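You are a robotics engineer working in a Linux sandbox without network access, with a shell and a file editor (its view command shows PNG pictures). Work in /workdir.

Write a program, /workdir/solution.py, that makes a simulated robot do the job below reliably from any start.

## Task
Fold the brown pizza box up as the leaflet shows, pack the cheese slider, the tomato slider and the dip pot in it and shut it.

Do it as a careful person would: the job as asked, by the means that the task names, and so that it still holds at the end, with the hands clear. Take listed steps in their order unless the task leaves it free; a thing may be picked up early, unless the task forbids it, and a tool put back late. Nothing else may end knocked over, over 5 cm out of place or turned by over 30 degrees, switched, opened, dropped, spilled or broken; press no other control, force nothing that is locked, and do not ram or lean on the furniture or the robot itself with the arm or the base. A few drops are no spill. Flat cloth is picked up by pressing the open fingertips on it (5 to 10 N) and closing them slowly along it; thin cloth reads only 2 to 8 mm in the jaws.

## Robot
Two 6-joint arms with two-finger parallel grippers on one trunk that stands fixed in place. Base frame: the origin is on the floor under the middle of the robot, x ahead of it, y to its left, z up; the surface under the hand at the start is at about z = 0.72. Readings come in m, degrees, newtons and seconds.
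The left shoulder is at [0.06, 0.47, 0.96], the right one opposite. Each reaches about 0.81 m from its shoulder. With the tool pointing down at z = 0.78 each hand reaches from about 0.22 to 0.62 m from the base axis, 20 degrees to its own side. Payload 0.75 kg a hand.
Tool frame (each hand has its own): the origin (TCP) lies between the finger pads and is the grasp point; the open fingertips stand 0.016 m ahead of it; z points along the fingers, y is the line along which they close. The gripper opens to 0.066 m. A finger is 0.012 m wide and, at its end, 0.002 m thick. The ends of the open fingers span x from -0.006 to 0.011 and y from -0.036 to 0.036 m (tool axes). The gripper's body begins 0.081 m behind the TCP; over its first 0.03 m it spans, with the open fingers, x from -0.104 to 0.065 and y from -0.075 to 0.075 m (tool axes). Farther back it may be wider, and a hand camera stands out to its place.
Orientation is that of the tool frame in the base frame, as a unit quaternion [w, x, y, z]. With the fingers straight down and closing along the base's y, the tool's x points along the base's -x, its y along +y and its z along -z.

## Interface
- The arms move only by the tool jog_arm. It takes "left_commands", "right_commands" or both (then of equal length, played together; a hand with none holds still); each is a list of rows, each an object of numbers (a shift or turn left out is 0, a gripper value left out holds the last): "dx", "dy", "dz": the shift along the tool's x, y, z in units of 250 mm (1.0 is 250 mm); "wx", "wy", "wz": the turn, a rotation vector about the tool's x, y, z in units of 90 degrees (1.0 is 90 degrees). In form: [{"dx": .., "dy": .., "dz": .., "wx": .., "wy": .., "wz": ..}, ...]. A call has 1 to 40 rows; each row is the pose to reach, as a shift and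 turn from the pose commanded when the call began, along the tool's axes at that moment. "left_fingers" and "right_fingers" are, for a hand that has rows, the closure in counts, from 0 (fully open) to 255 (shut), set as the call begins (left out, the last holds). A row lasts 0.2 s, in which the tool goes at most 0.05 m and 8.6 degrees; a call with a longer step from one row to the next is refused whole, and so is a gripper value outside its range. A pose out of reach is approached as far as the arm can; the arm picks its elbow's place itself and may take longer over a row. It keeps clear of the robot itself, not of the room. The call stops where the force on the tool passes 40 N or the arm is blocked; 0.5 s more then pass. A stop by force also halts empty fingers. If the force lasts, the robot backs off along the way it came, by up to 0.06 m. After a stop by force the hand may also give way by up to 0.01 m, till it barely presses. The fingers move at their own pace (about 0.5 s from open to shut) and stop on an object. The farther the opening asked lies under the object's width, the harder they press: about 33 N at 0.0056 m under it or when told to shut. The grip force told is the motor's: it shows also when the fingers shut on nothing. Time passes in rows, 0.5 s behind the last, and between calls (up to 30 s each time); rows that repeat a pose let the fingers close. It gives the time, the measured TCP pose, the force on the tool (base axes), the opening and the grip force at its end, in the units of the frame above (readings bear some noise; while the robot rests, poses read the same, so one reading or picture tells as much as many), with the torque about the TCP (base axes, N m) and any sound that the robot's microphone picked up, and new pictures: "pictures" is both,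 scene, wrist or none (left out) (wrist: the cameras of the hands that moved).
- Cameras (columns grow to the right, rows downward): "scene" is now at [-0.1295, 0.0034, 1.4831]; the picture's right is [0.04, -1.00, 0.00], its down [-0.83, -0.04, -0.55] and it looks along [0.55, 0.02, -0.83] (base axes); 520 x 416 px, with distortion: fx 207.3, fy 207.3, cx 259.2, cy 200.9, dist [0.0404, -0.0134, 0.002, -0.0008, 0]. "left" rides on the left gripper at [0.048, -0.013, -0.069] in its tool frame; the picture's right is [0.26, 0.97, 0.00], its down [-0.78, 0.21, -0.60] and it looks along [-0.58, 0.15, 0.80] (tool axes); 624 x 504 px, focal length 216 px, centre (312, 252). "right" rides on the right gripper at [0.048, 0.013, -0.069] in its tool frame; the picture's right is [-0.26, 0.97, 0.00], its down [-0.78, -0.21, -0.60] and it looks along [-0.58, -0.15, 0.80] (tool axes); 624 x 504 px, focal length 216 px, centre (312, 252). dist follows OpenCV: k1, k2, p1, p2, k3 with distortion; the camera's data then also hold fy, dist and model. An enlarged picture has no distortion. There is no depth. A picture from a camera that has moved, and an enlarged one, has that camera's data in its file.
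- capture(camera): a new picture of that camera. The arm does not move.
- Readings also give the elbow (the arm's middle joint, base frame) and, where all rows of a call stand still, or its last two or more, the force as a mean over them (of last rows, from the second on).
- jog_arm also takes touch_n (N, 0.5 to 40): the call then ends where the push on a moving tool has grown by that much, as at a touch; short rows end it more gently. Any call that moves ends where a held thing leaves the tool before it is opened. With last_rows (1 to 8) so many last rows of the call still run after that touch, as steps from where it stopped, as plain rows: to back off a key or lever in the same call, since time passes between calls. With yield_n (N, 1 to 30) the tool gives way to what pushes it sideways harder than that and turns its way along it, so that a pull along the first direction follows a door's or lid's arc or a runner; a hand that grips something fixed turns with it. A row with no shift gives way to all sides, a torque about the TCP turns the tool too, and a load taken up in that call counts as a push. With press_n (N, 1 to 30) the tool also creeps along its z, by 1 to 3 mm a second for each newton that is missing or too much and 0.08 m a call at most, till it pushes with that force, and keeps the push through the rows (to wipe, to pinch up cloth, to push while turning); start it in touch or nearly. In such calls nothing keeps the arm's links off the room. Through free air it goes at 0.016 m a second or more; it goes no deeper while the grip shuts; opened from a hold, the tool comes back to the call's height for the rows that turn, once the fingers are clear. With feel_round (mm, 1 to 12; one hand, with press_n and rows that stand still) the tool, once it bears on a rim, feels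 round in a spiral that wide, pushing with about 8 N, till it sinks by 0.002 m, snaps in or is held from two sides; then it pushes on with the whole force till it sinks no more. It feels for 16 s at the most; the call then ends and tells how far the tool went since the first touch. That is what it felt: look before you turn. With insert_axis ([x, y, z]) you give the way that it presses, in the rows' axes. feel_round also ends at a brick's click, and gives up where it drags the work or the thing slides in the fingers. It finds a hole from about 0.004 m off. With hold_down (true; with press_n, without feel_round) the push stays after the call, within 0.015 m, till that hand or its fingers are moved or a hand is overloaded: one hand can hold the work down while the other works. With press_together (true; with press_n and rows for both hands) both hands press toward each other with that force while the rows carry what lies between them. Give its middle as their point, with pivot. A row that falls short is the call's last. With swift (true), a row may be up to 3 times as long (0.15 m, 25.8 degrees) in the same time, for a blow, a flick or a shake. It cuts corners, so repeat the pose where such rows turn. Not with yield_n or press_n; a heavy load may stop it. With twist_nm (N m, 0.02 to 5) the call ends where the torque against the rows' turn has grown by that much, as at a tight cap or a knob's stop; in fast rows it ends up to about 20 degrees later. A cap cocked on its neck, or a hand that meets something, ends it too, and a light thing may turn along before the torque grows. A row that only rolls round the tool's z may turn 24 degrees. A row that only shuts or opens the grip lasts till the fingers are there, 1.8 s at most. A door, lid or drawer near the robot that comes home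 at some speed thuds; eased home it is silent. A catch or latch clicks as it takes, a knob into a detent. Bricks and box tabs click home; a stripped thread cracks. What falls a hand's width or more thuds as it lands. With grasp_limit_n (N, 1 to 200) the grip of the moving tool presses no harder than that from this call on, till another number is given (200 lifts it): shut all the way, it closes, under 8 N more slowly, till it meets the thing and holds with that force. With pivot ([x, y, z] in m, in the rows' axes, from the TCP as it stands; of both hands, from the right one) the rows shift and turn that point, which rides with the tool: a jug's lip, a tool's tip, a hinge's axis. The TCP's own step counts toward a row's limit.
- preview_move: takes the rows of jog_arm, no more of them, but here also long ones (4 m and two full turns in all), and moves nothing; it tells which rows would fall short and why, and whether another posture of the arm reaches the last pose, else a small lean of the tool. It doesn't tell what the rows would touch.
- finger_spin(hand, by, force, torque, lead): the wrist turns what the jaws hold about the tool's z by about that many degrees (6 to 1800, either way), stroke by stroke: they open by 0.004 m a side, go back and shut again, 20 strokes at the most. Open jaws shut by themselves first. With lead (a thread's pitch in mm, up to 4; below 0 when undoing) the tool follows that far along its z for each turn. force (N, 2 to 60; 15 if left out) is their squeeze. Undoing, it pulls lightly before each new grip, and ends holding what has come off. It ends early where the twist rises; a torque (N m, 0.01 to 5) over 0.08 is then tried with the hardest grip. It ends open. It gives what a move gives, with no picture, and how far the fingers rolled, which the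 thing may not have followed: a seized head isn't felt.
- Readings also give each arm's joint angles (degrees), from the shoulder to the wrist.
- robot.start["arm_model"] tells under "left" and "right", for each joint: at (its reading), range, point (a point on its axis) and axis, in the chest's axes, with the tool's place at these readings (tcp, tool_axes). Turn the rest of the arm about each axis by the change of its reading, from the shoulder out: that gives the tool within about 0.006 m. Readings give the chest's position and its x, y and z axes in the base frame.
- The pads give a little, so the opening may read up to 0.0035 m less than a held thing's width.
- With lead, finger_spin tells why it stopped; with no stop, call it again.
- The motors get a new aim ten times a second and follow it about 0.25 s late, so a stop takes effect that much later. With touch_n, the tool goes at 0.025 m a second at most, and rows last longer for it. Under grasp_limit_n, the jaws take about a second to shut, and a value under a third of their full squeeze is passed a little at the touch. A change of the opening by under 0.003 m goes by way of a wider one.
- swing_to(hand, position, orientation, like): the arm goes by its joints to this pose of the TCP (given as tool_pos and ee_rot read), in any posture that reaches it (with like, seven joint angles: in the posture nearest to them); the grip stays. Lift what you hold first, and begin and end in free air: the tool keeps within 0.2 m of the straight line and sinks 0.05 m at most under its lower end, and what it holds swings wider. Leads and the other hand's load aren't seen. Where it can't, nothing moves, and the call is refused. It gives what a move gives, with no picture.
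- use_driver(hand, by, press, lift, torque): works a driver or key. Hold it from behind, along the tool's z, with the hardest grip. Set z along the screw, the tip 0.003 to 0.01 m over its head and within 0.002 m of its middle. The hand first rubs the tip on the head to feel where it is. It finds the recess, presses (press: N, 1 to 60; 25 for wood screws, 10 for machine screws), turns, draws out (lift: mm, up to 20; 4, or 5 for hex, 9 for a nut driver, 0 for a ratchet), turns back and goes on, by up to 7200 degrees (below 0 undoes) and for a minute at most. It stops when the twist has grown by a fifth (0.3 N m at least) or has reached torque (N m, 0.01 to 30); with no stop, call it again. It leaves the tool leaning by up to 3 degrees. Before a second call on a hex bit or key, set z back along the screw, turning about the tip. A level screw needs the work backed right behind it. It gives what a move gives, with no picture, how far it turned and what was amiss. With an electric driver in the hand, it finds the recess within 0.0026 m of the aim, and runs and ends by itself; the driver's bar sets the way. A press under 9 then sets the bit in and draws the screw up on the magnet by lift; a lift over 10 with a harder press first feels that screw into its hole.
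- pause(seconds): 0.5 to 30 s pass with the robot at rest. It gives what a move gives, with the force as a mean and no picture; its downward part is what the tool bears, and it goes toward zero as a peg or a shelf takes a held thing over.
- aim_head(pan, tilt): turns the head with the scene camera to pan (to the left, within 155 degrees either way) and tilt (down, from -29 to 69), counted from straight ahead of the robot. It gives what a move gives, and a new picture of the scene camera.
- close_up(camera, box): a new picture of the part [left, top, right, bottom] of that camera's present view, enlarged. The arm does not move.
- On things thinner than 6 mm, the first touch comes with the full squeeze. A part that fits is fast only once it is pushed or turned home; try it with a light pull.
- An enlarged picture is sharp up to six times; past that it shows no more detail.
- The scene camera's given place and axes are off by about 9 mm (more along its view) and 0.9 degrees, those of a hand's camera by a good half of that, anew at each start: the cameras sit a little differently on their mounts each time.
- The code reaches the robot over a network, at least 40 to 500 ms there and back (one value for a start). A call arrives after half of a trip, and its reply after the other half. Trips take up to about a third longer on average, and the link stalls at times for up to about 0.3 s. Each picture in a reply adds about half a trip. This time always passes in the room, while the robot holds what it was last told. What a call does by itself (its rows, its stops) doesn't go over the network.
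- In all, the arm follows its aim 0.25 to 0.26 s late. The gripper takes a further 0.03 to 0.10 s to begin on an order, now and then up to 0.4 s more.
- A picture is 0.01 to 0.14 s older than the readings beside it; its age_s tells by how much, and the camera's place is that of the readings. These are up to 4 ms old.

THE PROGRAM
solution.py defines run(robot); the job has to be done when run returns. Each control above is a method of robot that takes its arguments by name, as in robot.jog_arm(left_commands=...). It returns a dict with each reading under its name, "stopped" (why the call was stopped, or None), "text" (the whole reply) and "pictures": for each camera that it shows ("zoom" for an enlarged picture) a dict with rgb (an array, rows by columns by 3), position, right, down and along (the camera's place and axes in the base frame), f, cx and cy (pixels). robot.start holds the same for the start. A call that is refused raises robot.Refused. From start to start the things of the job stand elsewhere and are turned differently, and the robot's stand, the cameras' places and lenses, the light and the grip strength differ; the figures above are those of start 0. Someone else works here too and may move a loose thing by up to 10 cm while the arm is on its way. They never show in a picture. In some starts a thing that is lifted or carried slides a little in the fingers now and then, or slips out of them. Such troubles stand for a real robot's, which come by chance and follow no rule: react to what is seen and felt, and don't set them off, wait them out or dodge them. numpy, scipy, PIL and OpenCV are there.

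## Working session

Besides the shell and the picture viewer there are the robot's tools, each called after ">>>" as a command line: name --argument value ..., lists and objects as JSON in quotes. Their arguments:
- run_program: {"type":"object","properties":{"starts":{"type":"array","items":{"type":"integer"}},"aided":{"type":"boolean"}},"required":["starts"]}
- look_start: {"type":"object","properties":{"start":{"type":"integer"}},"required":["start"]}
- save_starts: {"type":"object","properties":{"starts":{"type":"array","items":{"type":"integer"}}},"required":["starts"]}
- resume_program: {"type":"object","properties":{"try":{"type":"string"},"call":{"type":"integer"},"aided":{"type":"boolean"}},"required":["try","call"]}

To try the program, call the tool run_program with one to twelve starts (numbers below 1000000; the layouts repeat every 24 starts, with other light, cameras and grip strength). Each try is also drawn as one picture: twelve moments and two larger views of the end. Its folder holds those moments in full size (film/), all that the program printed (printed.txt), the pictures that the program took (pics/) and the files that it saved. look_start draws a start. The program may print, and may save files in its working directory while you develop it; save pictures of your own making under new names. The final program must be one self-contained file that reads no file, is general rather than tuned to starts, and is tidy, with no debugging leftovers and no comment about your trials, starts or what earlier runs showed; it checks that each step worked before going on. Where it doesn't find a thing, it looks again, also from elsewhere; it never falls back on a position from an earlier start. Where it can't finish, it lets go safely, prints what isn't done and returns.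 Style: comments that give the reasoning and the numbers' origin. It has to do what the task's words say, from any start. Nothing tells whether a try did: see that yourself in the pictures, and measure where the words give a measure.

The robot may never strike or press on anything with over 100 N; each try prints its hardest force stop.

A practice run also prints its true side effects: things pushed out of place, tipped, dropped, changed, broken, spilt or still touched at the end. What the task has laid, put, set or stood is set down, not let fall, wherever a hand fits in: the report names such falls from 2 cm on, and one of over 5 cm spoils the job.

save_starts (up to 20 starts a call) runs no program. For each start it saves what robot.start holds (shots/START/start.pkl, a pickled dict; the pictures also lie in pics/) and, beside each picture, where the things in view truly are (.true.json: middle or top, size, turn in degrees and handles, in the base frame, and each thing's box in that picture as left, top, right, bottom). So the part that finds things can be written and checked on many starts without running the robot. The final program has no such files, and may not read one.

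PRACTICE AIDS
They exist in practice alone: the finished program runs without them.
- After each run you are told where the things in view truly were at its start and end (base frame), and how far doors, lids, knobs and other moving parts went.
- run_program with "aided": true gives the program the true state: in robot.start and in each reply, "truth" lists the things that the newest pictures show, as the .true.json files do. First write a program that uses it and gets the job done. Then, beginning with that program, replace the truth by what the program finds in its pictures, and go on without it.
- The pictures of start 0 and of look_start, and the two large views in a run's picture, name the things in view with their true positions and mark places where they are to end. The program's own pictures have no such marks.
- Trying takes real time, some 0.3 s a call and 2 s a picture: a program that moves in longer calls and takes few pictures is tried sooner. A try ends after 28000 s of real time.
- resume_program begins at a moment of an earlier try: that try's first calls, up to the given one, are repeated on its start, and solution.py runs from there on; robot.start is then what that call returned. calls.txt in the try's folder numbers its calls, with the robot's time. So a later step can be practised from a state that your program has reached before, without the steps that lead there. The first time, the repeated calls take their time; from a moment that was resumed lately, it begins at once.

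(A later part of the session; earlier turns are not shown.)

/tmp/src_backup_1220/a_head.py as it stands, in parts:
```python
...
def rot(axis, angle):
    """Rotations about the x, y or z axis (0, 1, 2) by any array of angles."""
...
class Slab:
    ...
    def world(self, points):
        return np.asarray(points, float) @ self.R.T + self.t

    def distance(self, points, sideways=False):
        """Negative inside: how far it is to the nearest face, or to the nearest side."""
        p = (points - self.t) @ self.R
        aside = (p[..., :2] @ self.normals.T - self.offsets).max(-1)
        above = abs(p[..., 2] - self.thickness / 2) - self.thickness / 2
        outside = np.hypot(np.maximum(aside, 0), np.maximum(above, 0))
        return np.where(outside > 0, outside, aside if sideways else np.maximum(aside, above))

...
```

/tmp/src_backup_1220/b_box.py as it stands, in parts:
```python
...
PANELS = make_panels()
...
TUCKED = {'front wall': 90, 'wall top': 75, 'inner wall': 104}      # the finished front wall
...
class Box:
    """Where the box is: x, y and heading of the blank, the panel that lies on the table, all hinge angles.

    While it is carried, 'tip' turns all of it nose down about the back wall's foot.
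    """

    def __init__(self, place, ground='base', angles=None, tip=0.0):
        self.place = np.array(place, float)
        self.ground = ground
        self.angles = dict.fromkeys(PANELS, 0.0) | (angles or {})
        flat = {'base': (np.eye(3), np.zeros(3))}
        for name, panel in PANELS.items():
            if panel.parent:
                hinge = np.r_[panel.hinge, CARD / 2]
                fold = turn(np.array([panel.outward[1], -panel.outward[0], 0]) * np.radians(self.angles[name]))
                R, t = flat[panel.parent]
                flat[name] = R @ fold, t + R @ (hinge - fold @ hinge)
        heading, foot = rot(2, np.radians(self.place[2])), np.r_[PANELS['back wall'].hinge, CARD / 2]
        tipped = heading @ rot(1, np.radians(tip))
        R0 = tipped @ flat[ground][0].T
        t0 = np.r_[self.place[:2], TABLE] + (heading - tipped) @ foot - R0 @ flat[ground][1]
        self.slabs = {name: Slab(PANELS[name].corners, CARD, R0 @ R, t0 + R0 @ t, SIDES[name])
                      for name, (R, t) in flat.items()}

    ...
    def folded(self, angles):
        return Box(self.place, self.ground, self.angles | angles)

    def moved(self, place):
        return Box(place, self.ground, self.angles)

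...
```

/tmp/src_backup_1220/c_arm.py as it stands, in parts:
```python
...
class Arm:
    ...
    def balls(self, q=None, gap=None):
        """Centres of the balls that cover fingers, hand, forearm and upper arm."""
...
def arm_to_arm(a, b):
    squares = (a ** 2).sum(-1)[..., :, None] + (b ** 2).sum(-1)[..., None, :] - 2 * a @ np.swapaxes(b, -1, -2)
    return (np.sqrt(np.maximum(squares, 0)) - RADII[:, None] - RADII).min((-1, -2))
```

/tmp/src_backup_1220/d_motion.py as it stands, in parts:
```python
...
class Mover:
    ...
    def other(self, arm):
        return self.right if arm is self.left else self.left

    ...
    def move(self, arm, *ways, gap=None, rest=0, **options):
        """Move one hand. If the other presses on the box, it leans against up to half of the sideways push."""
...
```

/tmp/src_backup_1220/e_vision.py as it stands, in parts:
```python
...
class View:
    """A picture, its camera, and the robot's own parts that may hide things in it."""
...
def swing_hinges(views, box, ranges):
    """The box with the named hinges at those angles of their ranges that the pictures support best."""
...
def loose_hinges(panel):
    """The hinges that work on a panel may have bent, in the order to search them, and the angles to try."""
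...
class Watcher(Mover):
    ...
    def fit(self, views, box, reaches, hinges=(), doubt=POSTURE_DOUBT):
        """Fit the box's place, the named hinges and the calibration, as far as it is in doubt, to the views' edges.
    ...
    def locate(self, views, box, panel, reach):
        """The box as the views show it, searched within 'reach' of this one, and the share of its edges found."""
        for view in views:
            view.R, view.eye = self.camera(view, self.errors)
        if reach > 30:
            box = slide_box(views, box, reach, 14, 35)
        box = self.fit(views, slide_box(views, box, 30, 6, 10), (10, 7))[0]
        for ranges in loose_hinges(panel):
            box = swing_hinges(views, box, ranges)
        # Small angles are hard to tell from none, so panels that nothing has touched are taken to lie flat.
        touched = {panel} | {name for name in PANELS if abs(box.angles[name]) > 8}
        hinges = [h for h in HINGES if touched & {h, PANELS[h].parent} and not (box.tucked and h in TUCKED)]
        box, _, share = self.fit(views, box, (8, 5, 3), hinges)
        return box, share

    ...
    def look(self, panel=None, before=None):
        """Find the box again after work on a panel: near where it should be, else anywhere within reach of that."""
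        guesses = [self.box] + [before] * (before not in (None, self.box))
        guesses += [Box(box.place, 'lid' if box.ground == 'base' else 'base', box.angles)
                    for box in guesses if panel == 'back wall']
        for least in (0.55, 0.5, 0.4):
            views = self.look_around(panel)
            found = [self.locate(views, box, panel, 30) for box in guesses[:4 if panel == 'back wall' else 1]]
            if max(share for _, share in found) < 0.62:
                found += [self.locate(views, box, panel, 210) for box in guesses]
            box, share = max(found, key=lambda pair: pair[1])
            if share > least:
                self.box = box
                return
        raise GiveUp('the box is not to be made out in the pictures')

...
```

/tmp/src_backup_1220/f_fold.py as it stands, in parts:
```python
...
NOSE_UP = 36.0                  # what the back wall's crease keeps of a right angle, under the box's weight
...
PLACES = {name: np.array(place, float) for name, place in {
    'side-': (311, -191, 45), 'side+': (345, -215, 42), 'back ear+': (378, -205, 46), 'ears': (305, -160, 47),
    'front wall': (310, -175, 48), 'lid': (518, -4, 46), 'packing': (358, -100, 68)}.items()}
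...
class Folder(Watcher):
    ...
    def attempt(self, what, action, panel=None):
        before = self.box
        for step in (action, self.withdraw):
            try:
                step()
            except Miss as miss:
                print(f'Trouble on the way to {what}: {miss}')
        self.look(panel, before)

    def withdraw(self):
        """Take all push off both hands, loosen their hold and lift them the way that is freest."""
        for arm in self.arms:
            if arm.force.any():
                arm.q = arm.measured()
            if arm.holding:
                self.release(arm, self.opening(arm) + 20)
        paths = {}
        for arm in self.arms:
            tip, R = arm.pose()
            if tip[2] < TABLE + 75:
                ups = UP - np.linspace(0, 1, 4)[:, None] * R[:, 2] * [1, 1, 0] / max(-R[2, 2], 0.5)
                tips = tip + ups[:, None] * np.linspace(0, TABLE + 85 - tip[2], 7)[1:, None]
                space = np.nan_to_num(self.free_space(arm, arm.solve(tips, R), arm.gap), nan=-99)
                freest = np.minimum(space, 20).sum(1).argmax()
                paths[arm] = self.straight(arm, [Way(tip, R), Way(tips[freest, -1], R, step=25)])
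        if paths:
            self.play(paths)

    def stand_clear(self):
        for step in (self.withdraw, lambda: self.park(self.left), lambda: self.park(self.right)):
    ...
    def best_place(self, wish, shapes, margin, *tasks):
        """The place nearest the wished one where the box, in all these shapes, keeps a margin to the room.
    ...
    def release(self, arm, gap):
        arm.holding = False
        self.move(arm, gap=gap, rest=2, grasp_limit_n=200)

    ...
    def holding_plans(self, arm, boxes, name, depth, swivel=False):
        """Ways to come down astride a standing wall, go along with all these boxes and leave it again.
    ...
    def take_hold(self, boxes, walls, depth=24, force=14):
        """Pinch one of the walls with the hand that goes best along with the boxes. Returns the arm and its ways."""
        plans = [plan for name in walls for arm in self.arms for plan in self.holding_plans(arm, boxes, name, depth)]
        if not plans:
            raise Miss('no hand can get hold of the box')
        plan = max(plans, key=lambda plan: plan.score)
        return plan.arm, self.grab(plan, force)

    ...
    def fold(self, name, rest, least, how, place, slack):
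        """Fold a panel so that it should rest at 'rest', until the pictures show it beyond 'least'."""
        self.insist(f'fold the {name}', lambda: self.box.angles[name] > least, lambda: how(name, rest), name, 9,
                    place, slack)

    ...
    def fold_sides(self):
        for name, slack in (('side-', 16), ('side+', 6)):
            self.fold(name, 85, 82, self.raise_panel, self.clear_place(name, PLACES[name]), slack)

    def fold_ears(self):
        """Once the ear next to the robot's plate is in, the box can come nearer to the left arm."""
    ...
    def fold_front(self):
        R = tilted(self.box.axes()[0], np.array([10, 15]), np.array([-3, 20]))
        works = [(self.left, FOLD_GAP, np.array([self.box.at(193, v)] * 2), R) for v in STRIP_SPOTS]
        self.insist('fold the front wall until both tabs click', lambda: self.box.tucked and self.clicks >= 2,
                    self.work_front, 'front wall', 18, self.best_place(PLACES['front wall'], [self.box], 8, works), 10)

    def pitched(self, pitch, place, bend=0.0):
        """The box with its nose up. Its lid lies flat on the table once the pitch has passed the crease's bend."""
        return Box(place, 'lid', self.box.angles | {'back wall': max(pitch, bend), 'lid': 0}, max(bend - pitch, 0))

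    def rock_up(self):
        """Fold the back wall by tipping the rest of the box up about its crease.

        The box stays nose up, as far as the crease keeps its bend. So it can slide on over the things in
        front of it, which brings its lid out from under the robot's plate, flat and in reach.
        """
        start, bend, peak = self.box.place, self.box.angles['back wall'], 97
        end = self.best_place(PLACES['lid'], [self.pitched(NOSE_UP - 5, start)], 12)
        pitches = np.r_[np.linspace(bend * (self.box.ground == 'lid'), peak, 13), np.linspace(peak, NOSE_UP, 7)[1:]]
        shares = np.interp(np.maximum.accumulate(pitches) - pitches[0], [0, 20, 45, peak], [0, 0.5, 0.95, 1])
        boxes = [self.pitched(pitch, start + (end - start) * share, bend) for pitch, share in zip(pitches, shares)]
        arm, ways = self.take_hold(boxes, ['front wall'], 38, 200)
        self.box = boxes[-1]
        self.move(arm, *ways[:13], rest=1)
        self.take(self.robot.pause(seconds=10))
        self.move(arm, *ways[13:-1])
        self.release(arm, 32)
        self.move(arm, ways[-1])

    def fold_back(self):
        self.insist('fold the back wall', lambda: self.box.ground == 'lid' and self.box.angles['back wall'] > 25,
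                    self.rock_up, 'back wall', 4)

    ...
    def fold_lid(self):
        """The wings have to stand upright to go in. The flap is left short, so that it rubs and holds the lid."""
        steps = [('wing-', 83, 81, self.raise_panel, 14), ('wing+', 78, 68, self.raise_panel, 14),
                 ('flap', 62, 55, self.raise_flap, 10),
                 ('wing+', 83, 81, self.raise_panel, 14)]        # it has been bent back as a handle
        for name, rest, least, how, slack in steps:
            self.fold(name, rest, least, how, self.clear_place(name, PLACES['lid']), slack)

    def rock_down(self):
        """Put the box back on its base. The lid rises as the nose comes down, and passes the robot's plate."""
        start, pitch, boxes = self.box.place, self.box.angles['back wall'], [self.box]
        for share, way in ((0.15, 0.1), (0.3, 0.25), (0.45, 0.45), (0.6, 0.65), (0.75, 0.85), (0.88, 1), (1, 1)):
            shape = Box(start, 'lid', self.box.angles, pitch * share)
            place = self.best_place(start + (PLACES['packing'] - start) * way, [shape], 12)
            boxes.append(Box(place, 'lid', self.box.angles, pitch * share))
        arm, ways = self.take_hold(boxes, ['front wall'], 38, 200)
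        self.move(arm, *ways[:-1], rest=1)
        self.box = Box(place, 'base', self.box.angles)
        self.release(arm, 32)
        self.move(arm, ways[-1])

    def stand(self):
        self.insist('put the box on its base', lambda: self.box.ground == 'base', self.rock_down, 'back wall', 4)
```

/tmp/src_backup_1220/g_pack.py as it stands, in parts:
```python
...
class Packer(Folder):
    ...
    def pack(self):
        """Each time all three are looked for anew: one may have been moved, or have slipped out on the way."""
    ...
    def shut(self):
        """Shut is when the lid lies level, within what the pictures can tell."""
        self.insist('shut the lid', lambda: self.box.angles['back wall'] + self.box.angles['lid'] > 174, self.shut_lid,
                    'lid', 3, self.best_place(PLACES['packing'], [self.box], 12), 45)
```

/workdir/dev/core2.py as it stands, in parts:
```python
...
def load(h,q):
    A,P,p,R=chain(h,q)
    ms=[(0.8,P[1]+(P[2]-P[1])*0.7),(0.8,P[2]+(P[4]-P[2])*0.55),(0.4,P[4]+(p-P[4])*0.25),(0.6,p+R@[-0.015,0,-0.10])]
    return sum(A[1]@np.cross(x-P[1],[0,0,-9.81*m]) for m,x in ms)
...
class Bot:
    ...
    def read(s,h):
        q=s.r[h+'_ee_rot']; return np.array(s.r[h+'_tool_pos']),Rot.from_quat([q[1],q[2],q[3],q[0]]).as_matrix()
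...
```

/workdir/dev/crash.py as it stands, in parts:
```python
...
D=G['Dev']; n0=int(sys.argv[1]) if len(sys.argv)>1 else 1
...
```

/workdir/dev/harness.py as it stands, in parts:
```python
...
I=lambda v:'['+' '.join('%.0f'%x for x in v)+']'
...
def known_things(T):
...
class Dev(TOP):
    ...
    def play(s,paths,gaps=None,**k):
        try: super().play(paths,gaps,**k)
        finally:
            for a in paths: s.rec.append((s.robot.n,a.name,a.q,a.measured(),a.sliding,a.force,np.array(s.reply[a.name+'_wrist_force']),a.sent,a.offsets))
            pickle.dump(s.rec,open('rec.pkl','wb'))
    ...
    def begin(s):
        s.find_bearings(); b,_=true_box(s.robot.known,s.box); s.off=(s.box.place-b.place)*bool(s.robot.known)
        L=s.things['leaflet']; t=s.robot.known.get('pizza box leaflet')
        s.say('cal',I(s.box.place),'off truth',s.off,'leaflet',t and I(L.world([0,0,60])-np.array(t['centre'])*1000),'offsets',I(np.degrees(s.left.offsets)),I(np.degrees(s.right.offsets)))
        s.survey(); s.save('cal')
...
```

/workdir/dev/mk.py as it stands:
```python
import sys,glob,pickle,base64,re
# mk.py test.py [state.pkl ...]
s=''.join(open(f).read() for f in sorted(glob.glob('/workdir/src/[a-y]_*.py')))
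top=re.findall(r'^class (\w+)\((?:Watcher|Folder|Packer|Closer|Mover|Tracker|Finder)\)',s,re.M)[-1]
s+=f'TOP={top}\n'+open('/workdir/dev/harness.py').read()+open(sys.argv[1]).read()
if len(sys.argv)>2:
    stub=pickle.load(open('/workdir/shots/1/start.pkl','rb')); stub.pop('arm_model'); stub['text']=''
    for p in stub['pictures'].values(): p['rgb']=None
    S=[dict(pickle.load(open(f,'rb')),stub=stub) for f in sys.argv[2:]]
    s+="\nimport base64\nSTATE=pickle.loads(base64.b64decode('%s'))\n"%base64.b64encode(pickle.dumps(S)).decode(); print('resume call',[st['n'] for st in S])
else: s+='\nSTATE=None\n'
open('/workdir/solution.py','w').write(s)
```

View /tmp/m.png

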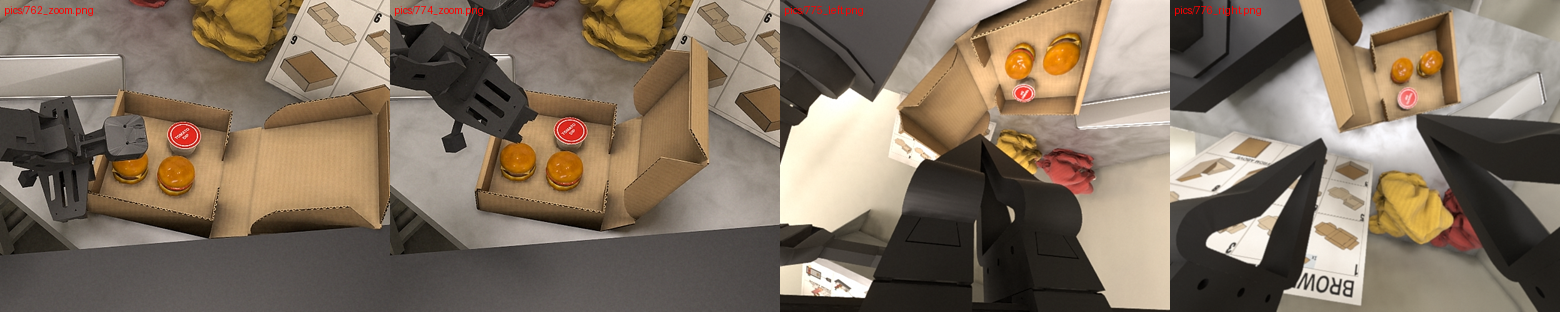

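```bash
cd /workdir/src; python3 - <<'E'
def sub(f,a,b):
    s=open(f).read(); assert s.count(a)==1,(f,a,s.count(a)); open(f,'w').write(s.replace(a,b))
sub('b_box.py',"""    While it is carried, 'tip' turns all of it nose down about the back wall's foot.
""","""    The base has no hinge; its angle tips all of the box nose down about the back wall's foot.
""")
sub('b_box.py',"def __init__(self, place, ground='base', angles=None, tip=0.0):","def __init__(self, place, ground='base', angles=None):")
sub('b_box.py',"rot(1, np.radians(tip))","rot(1, np.radians(self.angles['base']))")

sub('e_vision.py',"""        for ranges in loose_hinges(panel):
            box = swing_hinges(views, box, ranges)
""","""        tipped = bool(box.angles['base'])
        for ranges in loose_hinges('back wall') * tipped + loose_hinges(panel):
            box = swing_hinges(views, box, ranges)
""")
sub('e_vision.py',"self.fit(views, box, (8, 5, 3), hinges)","self.fit(views, box, (8, 5, 3), hinges + ['base'] * tipped)")
sub('e_vision.py',"""        guesses += [Box(box.place, 'lid' if box.ground == 'base' else 'base', box.angles)
                    for box in guesses if panel == 'back wall']
        for least""","""        # From its lid it may have rocked forward, with its nose onto the table, the tray or the food.
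        fallen = [Box(box.place, 'base', box.angles | {'base': -pitch})
                  for box in guesses[:1] if box.ground == 'lid' for pitch in (1, 6, 11)]
        guesses += [Box(box.place, 'lid' if box.ground == 'base' else 'base', box.angles | {'base': 0})
                    for box in guesses if panel == 'back wall']
        for least""")
sub('e_vision.py',"""                found += [self.locate(views, box, panel, 210) for box in guesses]
""","""                found += [self.locate(views, box, panel, 210) for box in guesses]
            if max(share for _, share in found) < 0.62:
                found += [self.locate(views, box, panel, reach) for box in fallen for reach in (30, 100)]
""")

sub('f_fold.py',"""        self.look(panel, before)

    def withdraw(self):
        \"\"\"Take all push off both hands, loosen their hold and lift them the way that is freest.\"\"\"
""","""        self.look(panel, before)
        if (before.ground, self.box.ground) == ('lid', 'base') and panel != 'back wall':
            print('The box has rocked forward off its lid.')
            self.fold_back()

    def withdraw(self):
        \"\"\"Take all push off both hands, loosen their hold and lift them the way that is freest.

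        Where there is room, shut fingers that bear on the box go last, so that the other hand cannot take it along.
        \"\"\"
""")
sub('f_fold.py',"""        if paths:
            self.play(paths)

    def stand_clear""","""        for arm in self.arms:
            holder = self.other(arm)
            if len(paths) == 2 and arm.gap > holder.gap == 0 and arm_to_arm(
                    arm.balls(np.array([q for q, _ in paths[arm]])), holder.balls()).min() > 5:
                self.play({arm: paths.pop(arm)})
        if paths:
            self.play(paths)

    def stand_clear""")
sub('f_fold.py',"lambda: how(name, rest), name, 9,\n","lambda: how(name, rest), name, 14,\n")
sub('f_fold.py',"""        return Box(place, 'lid', self.box.angles | {'back wall': max(pitch, bend), 'lid': 0}, max(bend - pitch, 0))
""","""        angles = {'base': max(bend - pitch, 0), 'back wall': max(pitch, bend), 'lid': 0}
        return Box(place, 'lid', self.box.angles | angles)
""")
sub('f_fold.py',"""        pitches = np.r_[np.linspace(bend * (self.box.ground == 'lid'), peak, 13), np.linspace(peak, NOSE_UP, 7)[1:]]
""","""        pitch = bend * (self.box.ground == 'lid') - self.box.angles['base']
        pitches = np.r_[np.linspace(pitch, peak, 13), np.linspace(peak, NOSE_UP, 7)[1:]]
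""")
sub('f_fold.py',"""        arm, ways = self.take_hold(boxes, ['front wall'], 38, 200)
        self.box = boxes[-1]
""","""        arm, ways = self.take_hold(boxes, ['front wall'], 38, 200)
        self.box = self.pitched(NOSE_UP, end)
""")
sub('f_fold.py',"""            shape = Box(start, 'lid', self.box.angles, pitch * share)
            place = self.best_place(start + (PLACES['packing'] - start) * way, [shape], 12)
            boxes.append(Box(place, 'lid', self.box.angles, pitch * share))
""","""            shape = self.box.folded({'base': pitch * share})
            place = self.best_place(start + (PLACES['packing'] - start) * way, [shape], 12)
            boxes.append(shape.moved(place))
""")
sub('g_pack.py',"'lid', 3, self.best_place","'lid', 5, self.best_place")
E
grep -n "Box(" *.py; grep -n "gap" c_arm.py; cat ../dev/harness.py; cat ../dev/t2.py; cat ../dev/crash.py
```

```text
b_box.py:83:        return Box(self.place, self.ground, self.angles | angles)
b_box.py:86:        return Box(place, self.ground, self.angles)
e_vision.py:267:    return Box(best[1]) if best[0] * cell ** 2 > 40000 else None      # a third of the blank's area at least
e_vision.py:461:        fallen = [Box(box.place, 'base', box.angles | {'base': -pitch})
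e_vision.py:463:        guesses += [Box(box.place, 'lid' if box.ground == 'base' else 'base', box.angles | {'base': 0})
f_fold.py:663:        return Box(place, 'lid', self.box.angles | angles)
f_fold.py:695:        boxes = [Box(self.box.place, name, self.box.angles | {name: angle, 'wing+': 74}) for angle in angles]
f_fold.py:735:        self.box = Box(place, 'base', self.box.angles)
54:def finger_counts(gap):
56:    return int(round(np.interp(gap, [0, 24, 45, FULL_GAP], [255, 160, 80, 0])))
71:        self.gap, self.holding = FULL_GAP, False
93:    def balls(self, q=None, gap=None):
97:        fingers[:, 1] += (self.gap if gap is None else gap) / 2
104:    def off_plate(self, q, gap):
106:        return clearance(self.balls(q - self.offsets, gap), [PLATE]) - 3
import pickle, time
np.set_printoptions(precision=1, suppress=True, linewidth=200)
TRUE={'left side':'side-','right side':'side+','left front ear':'front ear-','right front ear':'front ear+','left back ear':'back ear-','right back ear':'back ear+','left lid wing':'wing-','right lid wing':'wing+','lid flap':'flap'}
SHORT=lambda k:''.join(w[0] for w in k.split()).upper()+k[-1]*(k[-1] in'+-')
I=lambda v:'['+' '.join('%.0f'%x for x in v)+']'
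CAP=2600; _print=print
class Counting:
    def __init__(s,robot,n=0): s._r=robot; s.start=robot.start; s.Refused=robot.Refused; s.n=n; s.known={}; s.fresh={}
    def __getattr__(s,k):
        f=getattr(s._r,k)
        def g(**a):
            r=f(**a); s.n+=1; s.learn(r); return r
        return g
    def learn(s,r):
        s.last=r.get('truth')
        for t in r.get('truth') or []:
            k=t['name'].replace('brown pizza box','').strip() or 'base'; k=TRUE.get(k,k); s.known[k]=s.fresh[k]=t
def true_box(fresh,box):
    ang={k:t['now'] for k,t in fresh.items() if 'now' in t and k in PANELS}; b=box.folded(ang); P=[];Q=[]
    for k,t in fresh.items():
        if k=='base': P.append(b.at(0,0,1.5,'base')); Q.append(t['centre'])
        elif k in PANELS and k in('side+','side-','front wall','back wall','lid','flap'): P.append(b.crease(k).middle); Q.append(t['pivot'])
    if len(P)<3: return b,None
    P=np.array(P);Q=np.array(Q)*1000+[0,0,.5]; p=P[:,:2]-P[:,:2].mean(0); q=Q[:,:2]-Q[:,:2].mean(0)
    a=np.arctan2(np.sum(p[:,0]*q[:,1]-p[:,1]*q[:,0]),np.sum(p*q)); R=rot(2,a)[:2,:2]
    return b.moved(np.r_[Q[:,:2].mean(0)+R@(b.place[:2]-P[:,:2].mean(0)),b.place[2]+np.degrees(a)]),abs(Q[:,2]-P[:,2]).max()
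def known_things(T):
    o={}
    for k in('cheese slider','tomato slider','dip pot'):
        if k in T: c=np.array(T[k]['centre'])*1000; o[k]=item_slab(k,np.r_[c[:2],c[2]-T[k]['size'][2]*500])
    if 'order tray' in T: t=T['order tray']; o['tray']=Slab(rectangle(-50,50,-135,135),9,rot(2,np.radians(t['yaw'])),np.r_[np.array(t['centre'][:2])*1000,TABLE])
    if 'pizza box leaflet' in T: c=np.array(T['pizza box leaflet']['centre'])*1000; yaw=T['pizza box leaflet']['yaw']
    else: c=np.array([420,-500,853.]); yaw=-135
    R=rot(2,np.radians(yaw))@rot(0,np.radians(54)); o['leaflet']=Slab(rectangle(-210,210,-200,164),60,R,c-R[:,2]*60)
    return o
class Dev(TOP):
    def __init__(s,robot,state=None):
        s.log=open('log.txt','w'); s.rec=[]; s.shots=[]; s.off=np.zeros(3); s.fine=s.both=s.rescue=False; s.told={}
        c=Counting(robot); c.learn(robot.start)
        if state: c.start=state['stub']
        super().__init__(c)
        if state:
            for arm,d in zip(s.arms,state['arms']): arm.__dict__.update(d)
            s.box=Box(*state['box']); s.robot.n=state['n']; s.things={k:item_slab(k,np.r_[v[3][:2],max(v[3][2],723)]) if k in ITEMS else Slab(*v) for k,v in state['things'].items()}
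            s.__dict__.update({{'shift':'off'}.get(k,k):v for k,v in state['more'].items()}); s.scene=View(state['scene'],None,None); s.scene.R,s.scene.eye=s.camera(s.scene,s.errors)
    def say(s,*a): _print(s.robot.n,*a,file=s.log,flush=True)
    def save(s,name):
        v=s.scene; R,e=v.told
        pickle.dump(dict(arms=[a.__dict__ for a in s.arms],box=(s.box.place,s.box.ground,s.box.angles),n=s.robot.n,things={k:(t.corners,t.thickness,t.R,t.t) for k,t in s.things.items()},
            more={k:getattr(s,k) for k in('errors','off','peaks','clicks') if hasattr(s,k)},scene=dict(right=R[:,0],down=R[:,1],along=R[:,2],position=e/1000,f=v.focal[0],cx=v.centre[0],cy=v.centre[1],dist=v.lens,rgb=None)),open(f'state_{name}.pkl','wb'))
        s.say('STATE',name,'t=%.0f'%s.reply.get('t',0))
    def take(s,r):
        for l in r['text'].split('\n'):
            if getattr(s,'reply',None) is not None and l and not l.startswith(('t:','left_','right_','chest','head pan','left joints allow','right joints allow','stops so far','picture','scene','left:','right:','truth','zoom')): s.say('|',l[:220])
        if r.get('t',0)>CAP: raise RuntimeError('cap')
        return super().take(r)
    def play(s,paths,gaps=None,**k):
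        try: super().play(paths,gaps,**k)
        finally:
            for a in paths: s.rec.append((s.robot.n,a.name,a.q,a.measured(),a.sliding,a.force,np.array(s.reply[a.name+'_wrist_force']),a.sent,a.offsets))
            pickle.dump(s.rec,open('rec.pkl','wb'))
    def view(s,picture,arm=None):
        v=super().view(picture,arm)
        s.shots.append(dict(n=s.robot.n,arm=arm and arm.name,pic={k:x for k,x in picture.items() if k!='rgb'},read=[a.read for a in s.arms],gaps=[a.gap for a in s.arms],errors=s.errors,box=s.box and (s.box.place,s.box.ground,s.box.angles),truth=s.robot.last))
        pickle.dump(s.shots,open('shots.pkl','wb')); return v
    def team(s,options):
        w,h=super().team(options)
        d=lambda p:f"{p.arm.name[0]} {p.score:.0f} at {I(s.local(p.tips[0])[:2])} z {I(100*(s.box.axes()@p.R.reshape(-1,3,3)[-1][:,2])[:2])}"
        s.say(f'team apart {arm_to_arm(w.balls[:,None],h.balls).min():.0f}:',d(w),'|',d(h)); return w,h
    def grab(s,plan,force): s.say('hold',round(plan.score),plan.arm.name); return super().grab(plan,force)
    def locate(s,*a): r=super().locate(*a); s.shares.append(r[1]); return r
    def fit(s,*a,**k):
        r=super().fit(*a,**k)
        if 'doubt' in k: s.say('calibration',r[2])
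        return r
    def spot(s,arm,name): f=super().spot(arm,name); s.say('   spot',name,s.item_error(name,f)); return f
    def plan_packing(s,name):
        p,q=super().plan_packing(name); s.say('carry',name,p.arm.name,round(p.score),round(q.score),'lean %.0f'%np.degrees(np.arccos(-p.R[2,2])),'slot',I(s.local(q.tips[0]-q.R@TIP))); return p,q
    def insist(s,what,*a,**k): s.say('STEP',what); super().insist(what,*a,**k); s.saves=getattr(s,'saves',0)+1; s.save('%d'%s.robot.n)
    def attempt(s,what,*a):
        super().attempt(what,*a)
        if what[:4]=='pack': s.save('%d'%s.robot.n)
    def move(s,arm,*ways,**k):
        super().move(arm,*ways,**k)
        if s.box and k.get('rest') and (arm.force.any() or arm.holding or len(ways)>1): s.show(arm)
    def local(s,p): return s.box.axes()@(p-s.box.at(0,0,0))
    def show(s,arm,tag=''):
        p=arm.pose(arm.measured())[0]; A=s.box.axes()
        s.say(' ',tag,arm.name[0],'tip',I(s.local(p)),'err',I(A@(p-arm.pose()[0])),'ff',I(A@arm.force),'F',I(A@s.reply[arm.name+'_wrist_force']),'gap %.1f'%s.opening(arm),'grip',s.reply[arm.name+'_grip_force'])
    def tell(s,tag=''):
        b,dz=true_box(s.robot.fresh,s.box)
        s.say('   T',tag,b.place+s.off,'' if dz is None or dz<2.5 else f'dz {dz:.0f}',' '.join(f"{SHORT(k)}={t['now']:.0f}" for k,t in sorted(s.robot.fresh.items()) if abs(t.get('now',0))>0.5))
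        return b
    def peek(s,tag='',cam='scene'):
        s.robot.fresh={}; s.robot.capture(camera=cam); return s.tell(tag)
    def look_around(s,panel=None):
        s.robot.fresh={}; return super().look_around(panel)
    def look(s,panel=None,before=None):
        s.shares=[]
        try: super().look(panel,before)
        finally: s.judge(s.box,s.shares)
    def judge(s,box,shares):
        F=s.robot.fresh; s.bad=None; al=lambda b:' '.join(f"{SHORT(k)}={a:.0f}" for k,a in b.angles.items() if abs(a)>3 and k!='inner wall')
        if not F: s.say('   L',np.round(shares,2).tolist(),box.place,box.ground[0],al(box)); return
        T,dz=true_box(F,box)
        if dz and dz>8:
            T2,dz2=true_box(F,Box(box.place,'lid' if box.ground=='base' else 'base',box.angles))
            if dz2<dz: T,dz=T2,dz2
        d=box.place-T.place-s.off; top=lambda b:b.angles['wall top']+b.angles['inner wall']
        e={SHORT(k):box.angles[k]-T.angles[k] for k in PANELS if k not in('wall top','inner wall') and k in F}; e['top']=(top(box)-top(T))/2
        if norm(d*[1,1,3])>9 or max(map(abs,e.values()))>9 or (T.ground!=box.ground and T.angles['back wall']>5): s.bad=T.moved(T.place+s.off)
        s.say('   L'+' BAD'*bool(s.bad),np.round(shares,2).tolist(),I(T.place+s.off),T.ground[0]+(f' dz {dz:.0f}' if dz and dz>3 else ''),' '.join(f"{SHORT(k)}={t['now']:.0f}" for k,t in sorted(F.items()) if abs(t.get('now',0))>2 and abs(t['now']-s.told.get(k,0))>2),'| err',d,' '.join(f'{k}{v:+.0f}' for k,v in e.items() if abs(v)>2.5))
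        s.told.update({k:t['now'] for k,t in F.items() if 'now' in t and abs(t['now']-s.told.get(k,0))>2})
    def item_error(s,name,foot):
        t=s.robot.known.get(name); return I(foot[:2]-np.array(t['centre'][:2])*1000-s.off[:2]) if t and foot is not None else foot
    def survey(s):
        super().survey(); t=s.robot.known.get('order tray'); r=s.things['tray']
        s.say('   survey',[s.item_error(k,s.things[k].t) for k in ITEMS],[I(s.local(s.things[k].t)[:2]) for k in ITEMS if s.packed(k)],'tray',t and (I(r.t[:2]-np.array(t['centre'][:2])*1000-s.off[:2]),round((np.degrees(np.arctan2(r.R[1,0],r.R[0,0]))-t['yaw']+90)%180-90)))
    def begin(s):
        s.find_bearings(); b,_=true_box(s.robot.known,s.box); s.off=(s.box.place-b.place)*bool(s.robot.known)
        L=s.things['leaflet']; t=s.robot.known.get('pizza box leaflet')
        s.say('cal',I(s.box.place),'off truth',s.off,'leaflet',t and I(L.world([0,0,60])-np.array(t['centre'])*1000),'offsets',I(np.degrees(s.left.offsets)),I(np.degrees(s.right.offsets)))
        s.survey(); s.save('cal')
_init=View.__init__
def _vi(s,p,arm,balls): _init(s,p if p['rgb'] is not None else dict(p,rgb=np.zeros((416,520,3),np.uint8)),arm,balls)
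View.__init__=_vi
def AB(a,b,h=45): return np.array([(a+b)/2**.5,(a-b)/2**.5,h])
def run(robot):
    global STATE
    if not robot.start.get('t'): STATE=None
    if STATE:
        q=np.radians([np.delete(robot.start[n+'_joint angles'],2)*Arm(n).signs for n in('left','right')])
        STATE=min(STATE,key=lambda st:abs(np.array([a['read'] for a in st['arms']])-q).sum())
    d=Dev(robot,STATE); globals()['print']=lambda *a:d.say('miss',*a)
    try: test(d)
    except Exception as e:
        import traceback; d.say(traceback.format_exc()[-900:])
    d.say('END t=%.0f cpu %.0f'%(d.reply.get('t',0),time.process_time()))
def test(d):
    global CURLED
    d.begin(); d.fold_sides(); d.fold_ears()
    mode=int(abs(d.robot.start['left_wrist_force'][0]*10)+abs(d.robot.start['right_wrist_force'][1]*10)+abs(d.box.place[0]*7))%3
    mode=globals().get('MODE',mode); d.say('MODE',mode); count=[0]; seat=d.seat_tabs; tuck=d.tuck_strip
    def seat_tabs(*a):
        if count[0]<=mode: raise Miss('sabotage')
        return seat(*a)
    def tuck_strip():
        global CURLED
        count[0]+=1; CURLED=999 if count[0]==2==mode else 48; d.say('TUCK',count[0],I([d.box.angles[k] for k in STRIP]))
        try: tuck()
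        finally: CURLED=48
    d.seat_tabs=seat_tabs; d.tuck_strip=tuck_strip
    d.fold_front()
# runs solution.py against an ideal kinematic robot, to catch crashes before a remote run
import sys,os,pickle,copy
src=open('/workdir/solution.py').read(); G={}; exec(compile(src,'/workdir/solution.py','exec'),G); globals().update(G)
os.makedirs('/tmp/dry',exist_ok=True); os.chdir('/tmp/dry')
class Ideal:
    Refused=RuntimeError
    def __init__(s):
        s.start=pickle.load(open('/workdir/shots/%s/start.pkl'%(sys.argv[1] if len(sys.argv)>1 else 1),'rb')); s.start['t']=float(bool(STATE)); s.r=dict(s.start,text='',truth=[]); s.arms={h:Arm(h) for h in('left','right')}; s.pose={}
        for k,h in enumerate(s.arms):
            w,x,y,z=s.r[h+'_ee_rot']; s.put(h,*(STATE[0]['arms'][k]['sent'] if STATE else (np.array(s.r[h+'_tool_pos'])*1000,Rotation.from_quat([x,y,z,w]).as_matrix())))
    def put(s,h,p,R):
        s.pose[h]=p,R; a=s.arms[h]; q=a.solve(p+R@TIP,R)
        if not np.isfinite(q).all(): print('command out of reach',h); return
        s.r[h+'_tool_pos']=list(p/1000); s.r[h+'_ee_rot']=list(np.roll(Rotation.from_matrix(R).as_quat(),1)); s.r[h+'_joint angles']=list(np.insert(np.degrees(q*a.signs),2,0))
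    def jog_arm(s,**k):
        for h in s.arms:
            if h+'_commands' in k:
                c=k[h+'_commands'][-1]; p,R=s.pose[h]; s.put(h,p+R@[c['dx'],c['dy'],c['dz']]*250,R@turn(np.array([c['wx'],c['wy'],c['wz']])*np.pi/2))
            if h+'_fingers' in k: s.r[h+'_finger_gap']=np.interp(k[h+'_fingers'],[0,80,160,255],[.066,.045,.024,.002])
        s.r['t']+=0.9+0.2*max(len(k.get(h+'_commands',[])) for h in s.arms); return dict(s.r)
    def pause(s,seconds): s.r['t']+=seconds; return dict(s.r)
    def aim_head(s,**k): return dict(s.r)
    def capture(s,camera): return dict(s.r)
    def close_up(s,camera,box): return dict(s.r,pictures={'zoom':s.start['pictures']['scene']})
import json,glob
def truths(n):
    T={}
    for f in glob.glob(f'/workdir/shots/{n}/pics/*.true.json'):
        for t in json.load(open(f))['things']: T.setdefault(t['name'],t)
    return T
D=G['Dev']; n0=int(sys.argv[1]) if len(sys.argv)>1 else 1
D.locate=lambda s,views,box,panel,reach:(box.folded({n:np.float64(a)+12*(n[:4]=='wing' and 70<a<86) for n,a in box.angles.items()}),0.9)
fit0=D.fit; D.fit=lambda s,views,box,*a,**k:(box,s.errors,0.9)
G['find_leaflet']=lambda *a:known_things(truths(n0))['leaflet']; G['slide_box']=lambda v,b,*a:b
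def survey(s):
    if 'dip pot' not in s.things: s.things.update(known_things(truths(n0)))
D.survey=survey; D.spot=lambda s,arm,name:s.things[name].t
tabs=D.push_tabs
def push_tabs(s): tabs(s); s.clicks+=2
D.push_tabs=push_tabs
G['Dev'].check_edge=G['Dev'].check_held=lambda *a:None
import builtins; G['run'](Ideal()); print=builtins.print; L=open('log.txt').read().split('\n'); print('\n'.join(l[:200] for l in L[-int(os.environ.get('N',12)):]))
```

```bash
cd /workdir; cat src/[a-z]_*.py > /tmp/cur.py; cat > /tmp/fall.py <<'E'
import json,pickle,time
from PIL import Image
exec(open('/tmp/cur.py').read())
np.set_printoptions(precision=1,suppress=True)
class R:
    start=pickle.load(open('/workdir/shots/1/start.pkl','rb')); start['text']=''
w=Packer(R)
def view(n):
    j=json.load(open(f'/workdir/runs/060_start202/pics/{n}.json')); j['rgb']=np.array(Image.open(f'/workdir/runs/060_start202/pics/{n}.png').convert('RGB'))
    return View(j,None,np.concatenate([a.balls() for a in w.arms])+[0,0,5000])
ang={k:89. for k in PANELS if 'ear' in k or 'side' in k}|TUCKED|{'back wall':38.}
b,s=w.locate([view('384_zoom')],Box([511,-26,38],'lid',ang),'back wall',30); print('before',b.place,b.angles['back wall'],s)
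for n in('405_zoom','415_zoom'):
    v=[view(n)]
    for reach in(30,210):
        x,s=w.locate(v,b,'wing-',reach); print(n,'lid',reach,round(s,2))
    for p in(1,6,11):
        for reach in (30,100):
            t=time.time(); x,s=w.locate(v,Box(b.place,'base',b.angles|{'base':-p}),'wing-',reach)
            print(n,p,reach,round(s,2),x.place,{k:round(x.angles[k],1) for k in('base','back wall','lid','wing-')},round(time.time()-t,1))
E
OMP_NUM_THREADS=1 python3 /tmp/fall.py
```

```text
before [510.5  -6.4  45. ] 37.01743461296634 0.8753799392097265
405_zoom lid 30 0.23
405_zoom lid 210 0.24
405_zoom 1 30 0.87 [507.1 -16.6  38.6] {'base': np.float64(-6.2), 'back wall': np.float64(29.8), 'lid': np.float64(3.7), 'wing-': np.float64(62.1)} 0.9
405_zoom 1 100 0.92 [507.5 -16.5  38.6] {'base': np.float64(-5.9), 'back wall': np.float64(30.4), 'lid': np.float64(2.6), 'wing-': np.float64(33.0)} 0.7
405_zoom 6 30 0.88 [506.1 -16.6  38.5] {'base': np.float64(-6.8), 'back wall': np.float64(32.3), 'lid': np.float64(1.7), 'wing-': np.float64(57.0)} 0.7
405_zoom 6 100 0.89 [506.1 -16.6  38.5] {'base': np.float64(-6.8), 'back wall': np.float64(32.3), 'lid': np.float64(1.7), 'wing-': np.float64(57.0)} 0.6
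405_zoom 11 30 0.94 [505.8 -16.5  38.5] {'base': np.float64(-7.0), 'back wall': np.float64(33.6), 'lid': np.float64(0.5), 'wing-': np.float64(35.3)} 0.6
405_zoom 11 100 0.94 [505.8 -16.5  38.5] {'base': np.float64(-7.0), 'back wall': np.float64(33.6), 'lid': np.float64(0.5), 'wing-': np.float64(35.3)} 0.6
415_zoom lid 30 0.24
415_zoom lid 210 0.19
415_zoom 1 30 0.88 [507.1 -16.7  38.6] {'base': np.float64(-6.3), 'back wall': np.float64(29.9), 'lid': np.float64(3.7), 'wing-': np.float64(62.1)} 0.6
415_zoom 1 100 0.93 [507.6 -16.5  38.5] {'base': np.float64(-5.9), 'back wall': np.float64(30.5), 'lid': np.float64(2.5), 'wing-': np.float64(33.1)} 0.7
415_zoom 6 30 0.88 [506.2 -16.7  38.5] {'base': np.float64(-6.8), 'back wall': np.float64(32.2), 'lid': np.float64(1.8), 'wing-': np.float64(57.0)} 0.6
415_zoom 6 100 0.88 [506.3 -16.7  38.6] {'base': np.float64(-6.8), 'back wall': np.float64(32.0), 'lid': np.float64(2.1), 'wing-': np.float64(62.5)} 0.6
415_zoom 11 30 0.94 [505.9 -16.6  38.5] {'base': np.float64(-7.1), 'back wall': np.float64(33.6), 'lid': np.float64(0.5), 'wing-': np.float64(35.2)} 0.7
415_zoom 11 100 0.94 [505.9 -16.6  38.5] {'base': np.float64(-7.1), 'back wall': np.float64(33.6), 'lid': np.float64(0.5), 'wing-': np.float64(35.2)} 0.7
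```

```bash
cd /workdir; cat > dev/t7.py <<'E'
CAP=4000
def test(d):
    d.begin(); d.fold_sides(); d.fold_ears(); d.fold_front(); d.fold_back()
    target=('wing-','wing+','flap')[int(abs(d.robot.start['left_wrist_force'][0]*10)+abs(d.robot.start['right_wrist_force'][1]*10)+abs(d.box.place[0]*7))%3]
    d.say('MODE',target); orig=d.raise_panel; done=[]
    def raise_panel(name,rest):
        orig(name,rest)
        if name==target and not done:
            done.append(1); d.withdraw(); keep=d.box; d.say('TIPPING')
            boxes=[keep.folded({'base':f*(keep.angles['back wall']-9)}) for f in (0,.5,1)]
            arm,ways=d.take_hold(boxes,['front wall'],38,200)
            d.move(arm,*ways[:-1],rest=1); d.release(arm,32); d.move(arm,ways[-1])
    d.raise_panel=raise_panel
    d.fold_lid(); d.stand(); d.pack(); d.shut(); d.stand_clear(); d.say('DONE')
E
python3 dev/mk.py dev/t7.py; cat > /tmp/crash2.py <<'E'
s=open('/workdir/dev/crash.py').read()
s=s.replace("fit0=D.fit;","""loc0=D.locate; say0=D.say
def say(s,*a):
    say0(s,*a)
    if a[0]=='TIPPING': s.fall=True
def loc(s,views,box,panel,reach):
    if getattr(s,'fall',0):
        if box.angles['base']!=-6: return box,0.2
        s.fall=False
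    return loc0(s,views,box,panel,reach)
D.locate=loc; D.say=say
fit0=D.fit;""")
exec(s)
E
time (N=900 OMP_NUM_THREADS=1 python3 /tmp/crash2.py 7 | grep -v " tip \[" | grep -v STATE | tail -62 | cut -c1-150)
```

```text
154    L [] [ 393.7 -216.4   41.7] b S+=85 BE+=87 S-=85
154 STEP fold the front ear+
154 hold 31 right
167    L [] [ 317.3 -162.6   46.3] b S+=85 BE+=87 S-=85
167 team apart 32: l 27 at [130 101] z [-19 -14] | r 27 at [0 -40] z [-5 16]
186    L [] [ 317.3 -162.6   46.3] b S+=85 FE+=87 BE+=87 S-=85
186 STEP fold the front ear-
186 team apart 31: r 25 at [127 -100] z [0 5] | l 30 at [178 82] z [-6 -18]
205    L [] [ 317.3 -162.6   46.3] b S+=85 FE+=87 BE+=87 S-=85 FE-=87
205 STEP fold the back ear-
205 team apart 107: r 29 at [-127 -100] z [0 5] | l 30 at [178 82] z [4 -13]
224    L [] [ 317.3 -162.6   46.3] b S+=85 FE+=87 BE+=87 S-=85 FE-=87 BE-=87
224 STEP fold the front wall until both tabs click
224 hold 31 right
237    L [] [ 313.4 -175.1   48.3] b S+=85 FE+=87 BE+=87 S-=85 FE-=87 BE-=87
237 team apart 30: l 20 at [193 82] z [-24 -29] | r 28 at [-58 62] z [-36 29]
254    L [] [ 313.4 -175.1   48.3] b FW=47 WT=8 S+=85 FE+=87 BE+=87 S-=85 FE-=87 BE-=87
254 team apart 56: l 24 at [196 50] z [-7 -34] | r 28 at [-30 -40] z [8 14]
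287    L [] [ 313.4 -175.1   48.3] b FW=90 WT=75 S+=85 FE+=87 BE+=87 S-=85 FE-=87 BE-=87
287 hold 31 right
303    L [] [ 313.4 -175.1   48.3] b FW=90 WT=75 S+=85 FE+=87 BE+=87 S-=85 FE-=87 BE-=87
303 STEP fold the back wall
303 hold 26 right
319    L [] [518.  -4.  46.] l FW=90 WT=75 BW=36 S+=85 FE+=87 BE+=87 S-=85 FE-=87 BE-=87
319 MODE wing+
319 STEP fold the wing-
319 team apart 37: r 29 at [-248 -124] z [-29 20] | l 25 at [-228 63] z [-24 -47]
342    L [] [518.  -4.  46.] l FW=90 WT=75 BW=36 S+=85 FE+=87 BE+=87 S-=85 FE-=87 BE-=87 W-=95
342 STEP fold the wing+
342 team apart 28: l 14 at [-216 125] z [-30 -31] | r 28 at [-236 -28] z [1 19]
360 TIPPING
360 hold 22 left
373    L [] [518.  -4.  46.] b B=-6 FW=90 WT=75 BW=36 S+=85 FE+=87 BE+=87 W+=90 S-=85 FE-=87 BE-=87 W-=95
373 miss The box has rocked forward off its lid.
373 STEP fold the back wall
373 miss Trouble on the way to fold the back wall: no hand can get hold of the box
378    L [] [518.  -4.  46.] b B=-6 FW=90 WT=75 BW=36 S+=85 FE+=87 BE+=87 W+=90 S-=85 FE-=87 BE-=87 W-=95
378 miss Trouble on the way to fold the back wall: no hand can get hold of the box
383    L [] [518.  -4.  46.] b B=-6 FW=90 WT=75 BW=36 S+=85 FE+=87 BE+=87 W+=90 S-=85 FE-=87 BE-=87 W-=95
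383 miss Trouble on the way to fold the back wall: no hand can get hold of the box
388    L [] [518.  -4.  46.] b B=-6 FW=90 WT=75 BW=36 S+=85 FE+=87 BE+=87 W+=90 S-=85 FE-=87 BE-=87 W-=95
388 miss Trouble on the way to fold the back wall: no hand can get hold of the box
393    L [] [518.  -4.  46.] b B=-6 FW=90 WT=75 BW=36 S+=85 FE+=87 BE+=87 W+=90 S-=85 FE-=87 BE-=87 W-=95
393 ttempt(what,*a)
    ~~~~~~~~~~~~~~~^^^^^^^^^
  File "/workdir/solution.py", line 1275, in attempt
    self.fold_back()
    ~~~~~~~~~~~~~~^^
  File "/workdir/solution.py", line 1871, in fold_back
    self.insist('fold the back wall', lambda: self.box.ground == 'lid' and self.box.angles['back wall'] > 25,
    ~~~~~~~~~~~^^^^^^^^^^^^^^^^^^^^^^^^^^^^^^^^^^^^^^^^^^^^^^^^^^^^^^^^^^^^^^^^^^^^^^^^^^^^^^^^^^^^^^^^^^^^^^
                self.rock_up, 'back wall', 4)
                ^^^^^^^^^^^^^^^^^^^^^^^^^^^^^
  File "/workdir/solution.py", line 2237, in insist
    def insist(s,what,*a,**k): s.say('STEP',what); super().insist(what,*a,**k); s.saves=getattr(s,'saves',0)+1; s.save('%d'%s.robot.n)
                                                   ~~~~~~~~~~~~~~^^^^^^^^^^^^^
  File "/workdir/solution.py", line 1263, in insist
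    raise GiveUp(f'could not {what}')
GiveUp: could not fold the back wall

393 END t=853 cpu 37

real	0m37.178s
user	0m36.260s
sys	0m0.838s
```

```bash
cd /workdir; cat > /tmp/feas_fall.py <<'E'
import json,pickle,time,glob,sys
exec(open('/tmp/cur.py').read()); TOP=Packer; STATE=None
exec(open('/workdir/dev/harness.py').read())
def truths(n):
    T={}
    for f in glob.glob(f'/workdir/shots/{n}/pics/*.true.json'):
        for t in json.load(open(f))['things']: T.setdefault(t['name'],t)
    return T
class R:
    start=pickle.load(open('/workdir/shots/1/start.pkl','rb')); start['text']=''
for n in range(24):
    w=Packer(R); w.things=known_things(truths(n))
    ang={k:89. for k in PANELS if 'ear' in k or 'side' in k}|TUCKED|{'back wall':35.,'wing-':85,'wing+':80}
    w.box=Box(PLACES['lid'],'lid',ang); place=w.best_place(PLACES['lid'],[w.box],12)
    # pitch at which it rests
    for p in range(0,30):
        b=Box(place,'base',ang|{'base':-p}); s=b.slabs['base']
        pts=s.world(np.array([(u,v,0) for u in np.linspace(-90,93,20) for v in np.linspace(-97,97,20)]))
        if min(t.distance(pts).min() for t in w.things.values())>0: break
    w.box=b; out=[]
    for peak in (97,45):
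        for depth in (38,24):
            pitches=np.r_[np.linspace(p,peak,13),np.linspace(peak,36,7)[1:]]
            boxes=[w.pitched(x,place,35) for x in pitches]
            pl=[q for arm in w.arms for q in w.holding_plans(arm,boxes,'front wall',depth)]
            out.append(round(max(q.score for q in pl)) if pl else None)
    print(n,I(place),'rests at',p,out,flush=True)
E
OMP_NUM_THREADS=1 python3 /tmp/feas_fall.py
```

```text
0 [518 -4 46] rests at 26 [None, None, 23, 26]
1 [518 -4 46] rests at 29 [None, None, 23, 26]
2 [518 -4 46] rests at 0 [None, None, 16, 25]
3 [518 -4 46] rests at 0 [None, None, 21, 25]
4 [518 -4 46] rests at 24 [None, None, 23, 26]
5 [518 -4 46] rests at 0 [None, None, 21, 25]
6 [518 -4 46] rests at 26 [None, None, 23, 26]
7 [518 -4 46] rests at 0 [None, None, 16, 25]
8 [518 -4 46] rests at 0 [None, None, 21, 23]
9 [518 -4 46] rests at 22 [None, None, 23, 26]
10 [518 -4 46] rests at 17 [None, None, 22, 26]
11 [518 -4 46] rests at 22 [None, None, 23, 26]
12 [518 -4 46] rests at 0 [None, None, None, 14]
13 [518 -4 46] rests at 0 [None, None, None, 17]
14 [518 -4 46] rests at 0 [None, None, 21, 23]
15 [518 -4 46] rests at 0 [None, None, 13, 21]
16 [518 -4 46] rests at 0 [None, None, 4, 14]
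17 [518 -4 46] rests at 24 [None, None, 23, 26]
18 [518 -4 46] rests at 0 [None, None, 21, 25]
19 [518 -4 46] rests at 24 [None, None, 23, 26]
20 [518 -4 46] rests at 24 [None, None, 23, 26]
21 [518 -4 46] rests at 28 [None, None, 23, 26]
22 [518 -4 46] rests at 20 [None, None, 23, 26]
23 [518 -4 46] rests at 26 [None, None, 23, 26]
```

```bash
cd /workdir; sed -i 's/for peak in (97,45):/for peak in (72,62):/; s/for depth in (38,24):/for depth in (30,24):/' /tmp/feas_fall.py; OMP_NUM_THREADS=1 python3 /tmp/feas_fall.py | cut -d' ' -f1,5-
```

```text
0 rests at 26 [16, 20, 20, 22]
1 rests at 29 [16, 20, 20, 22]
2 rests at 0 [15, 19, 20, 22]
3 rests at 0 [15, 19, 20, 22]
4 rests at 24 [16, 20, 20, 22]
5 rests at 0 [15, 19, 20, 22]
6 rests at 26 [16, 20, 20, 22]
7 rests at 0 [10, 14, 16, 19]
8 rests at 0 [15, 19, 20, 22]
9 rests at 22 [16, 20, 20, 22]
10 rests at 17 [16, 19, 20, 22]
11 rests at 22 [16, 20, 20, 22]
12 rests at 0 [None, None, None, 2]
13 rests at 0 [None, None, None, 9]
14 rests at 0 [15, 19, 20, 22]
15 rests at 0 [-13, 7, 8, 11]
16 rests at 0 [-1, 6, 4, 10]
17 rests at 24 [16, 20, 20, 22]
18 rests at 0 [13, 17, 16, 20]
19 rests at 24 [16, 20, 20, 22]
20 rests at 24 [16, 20, 20, 22]
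21 rests at 28 [16, 20, 20, 22]
22 rests at 20 [16, 20, 20, 22]
23 rests at 26 [16, 20, 20, 22]
```

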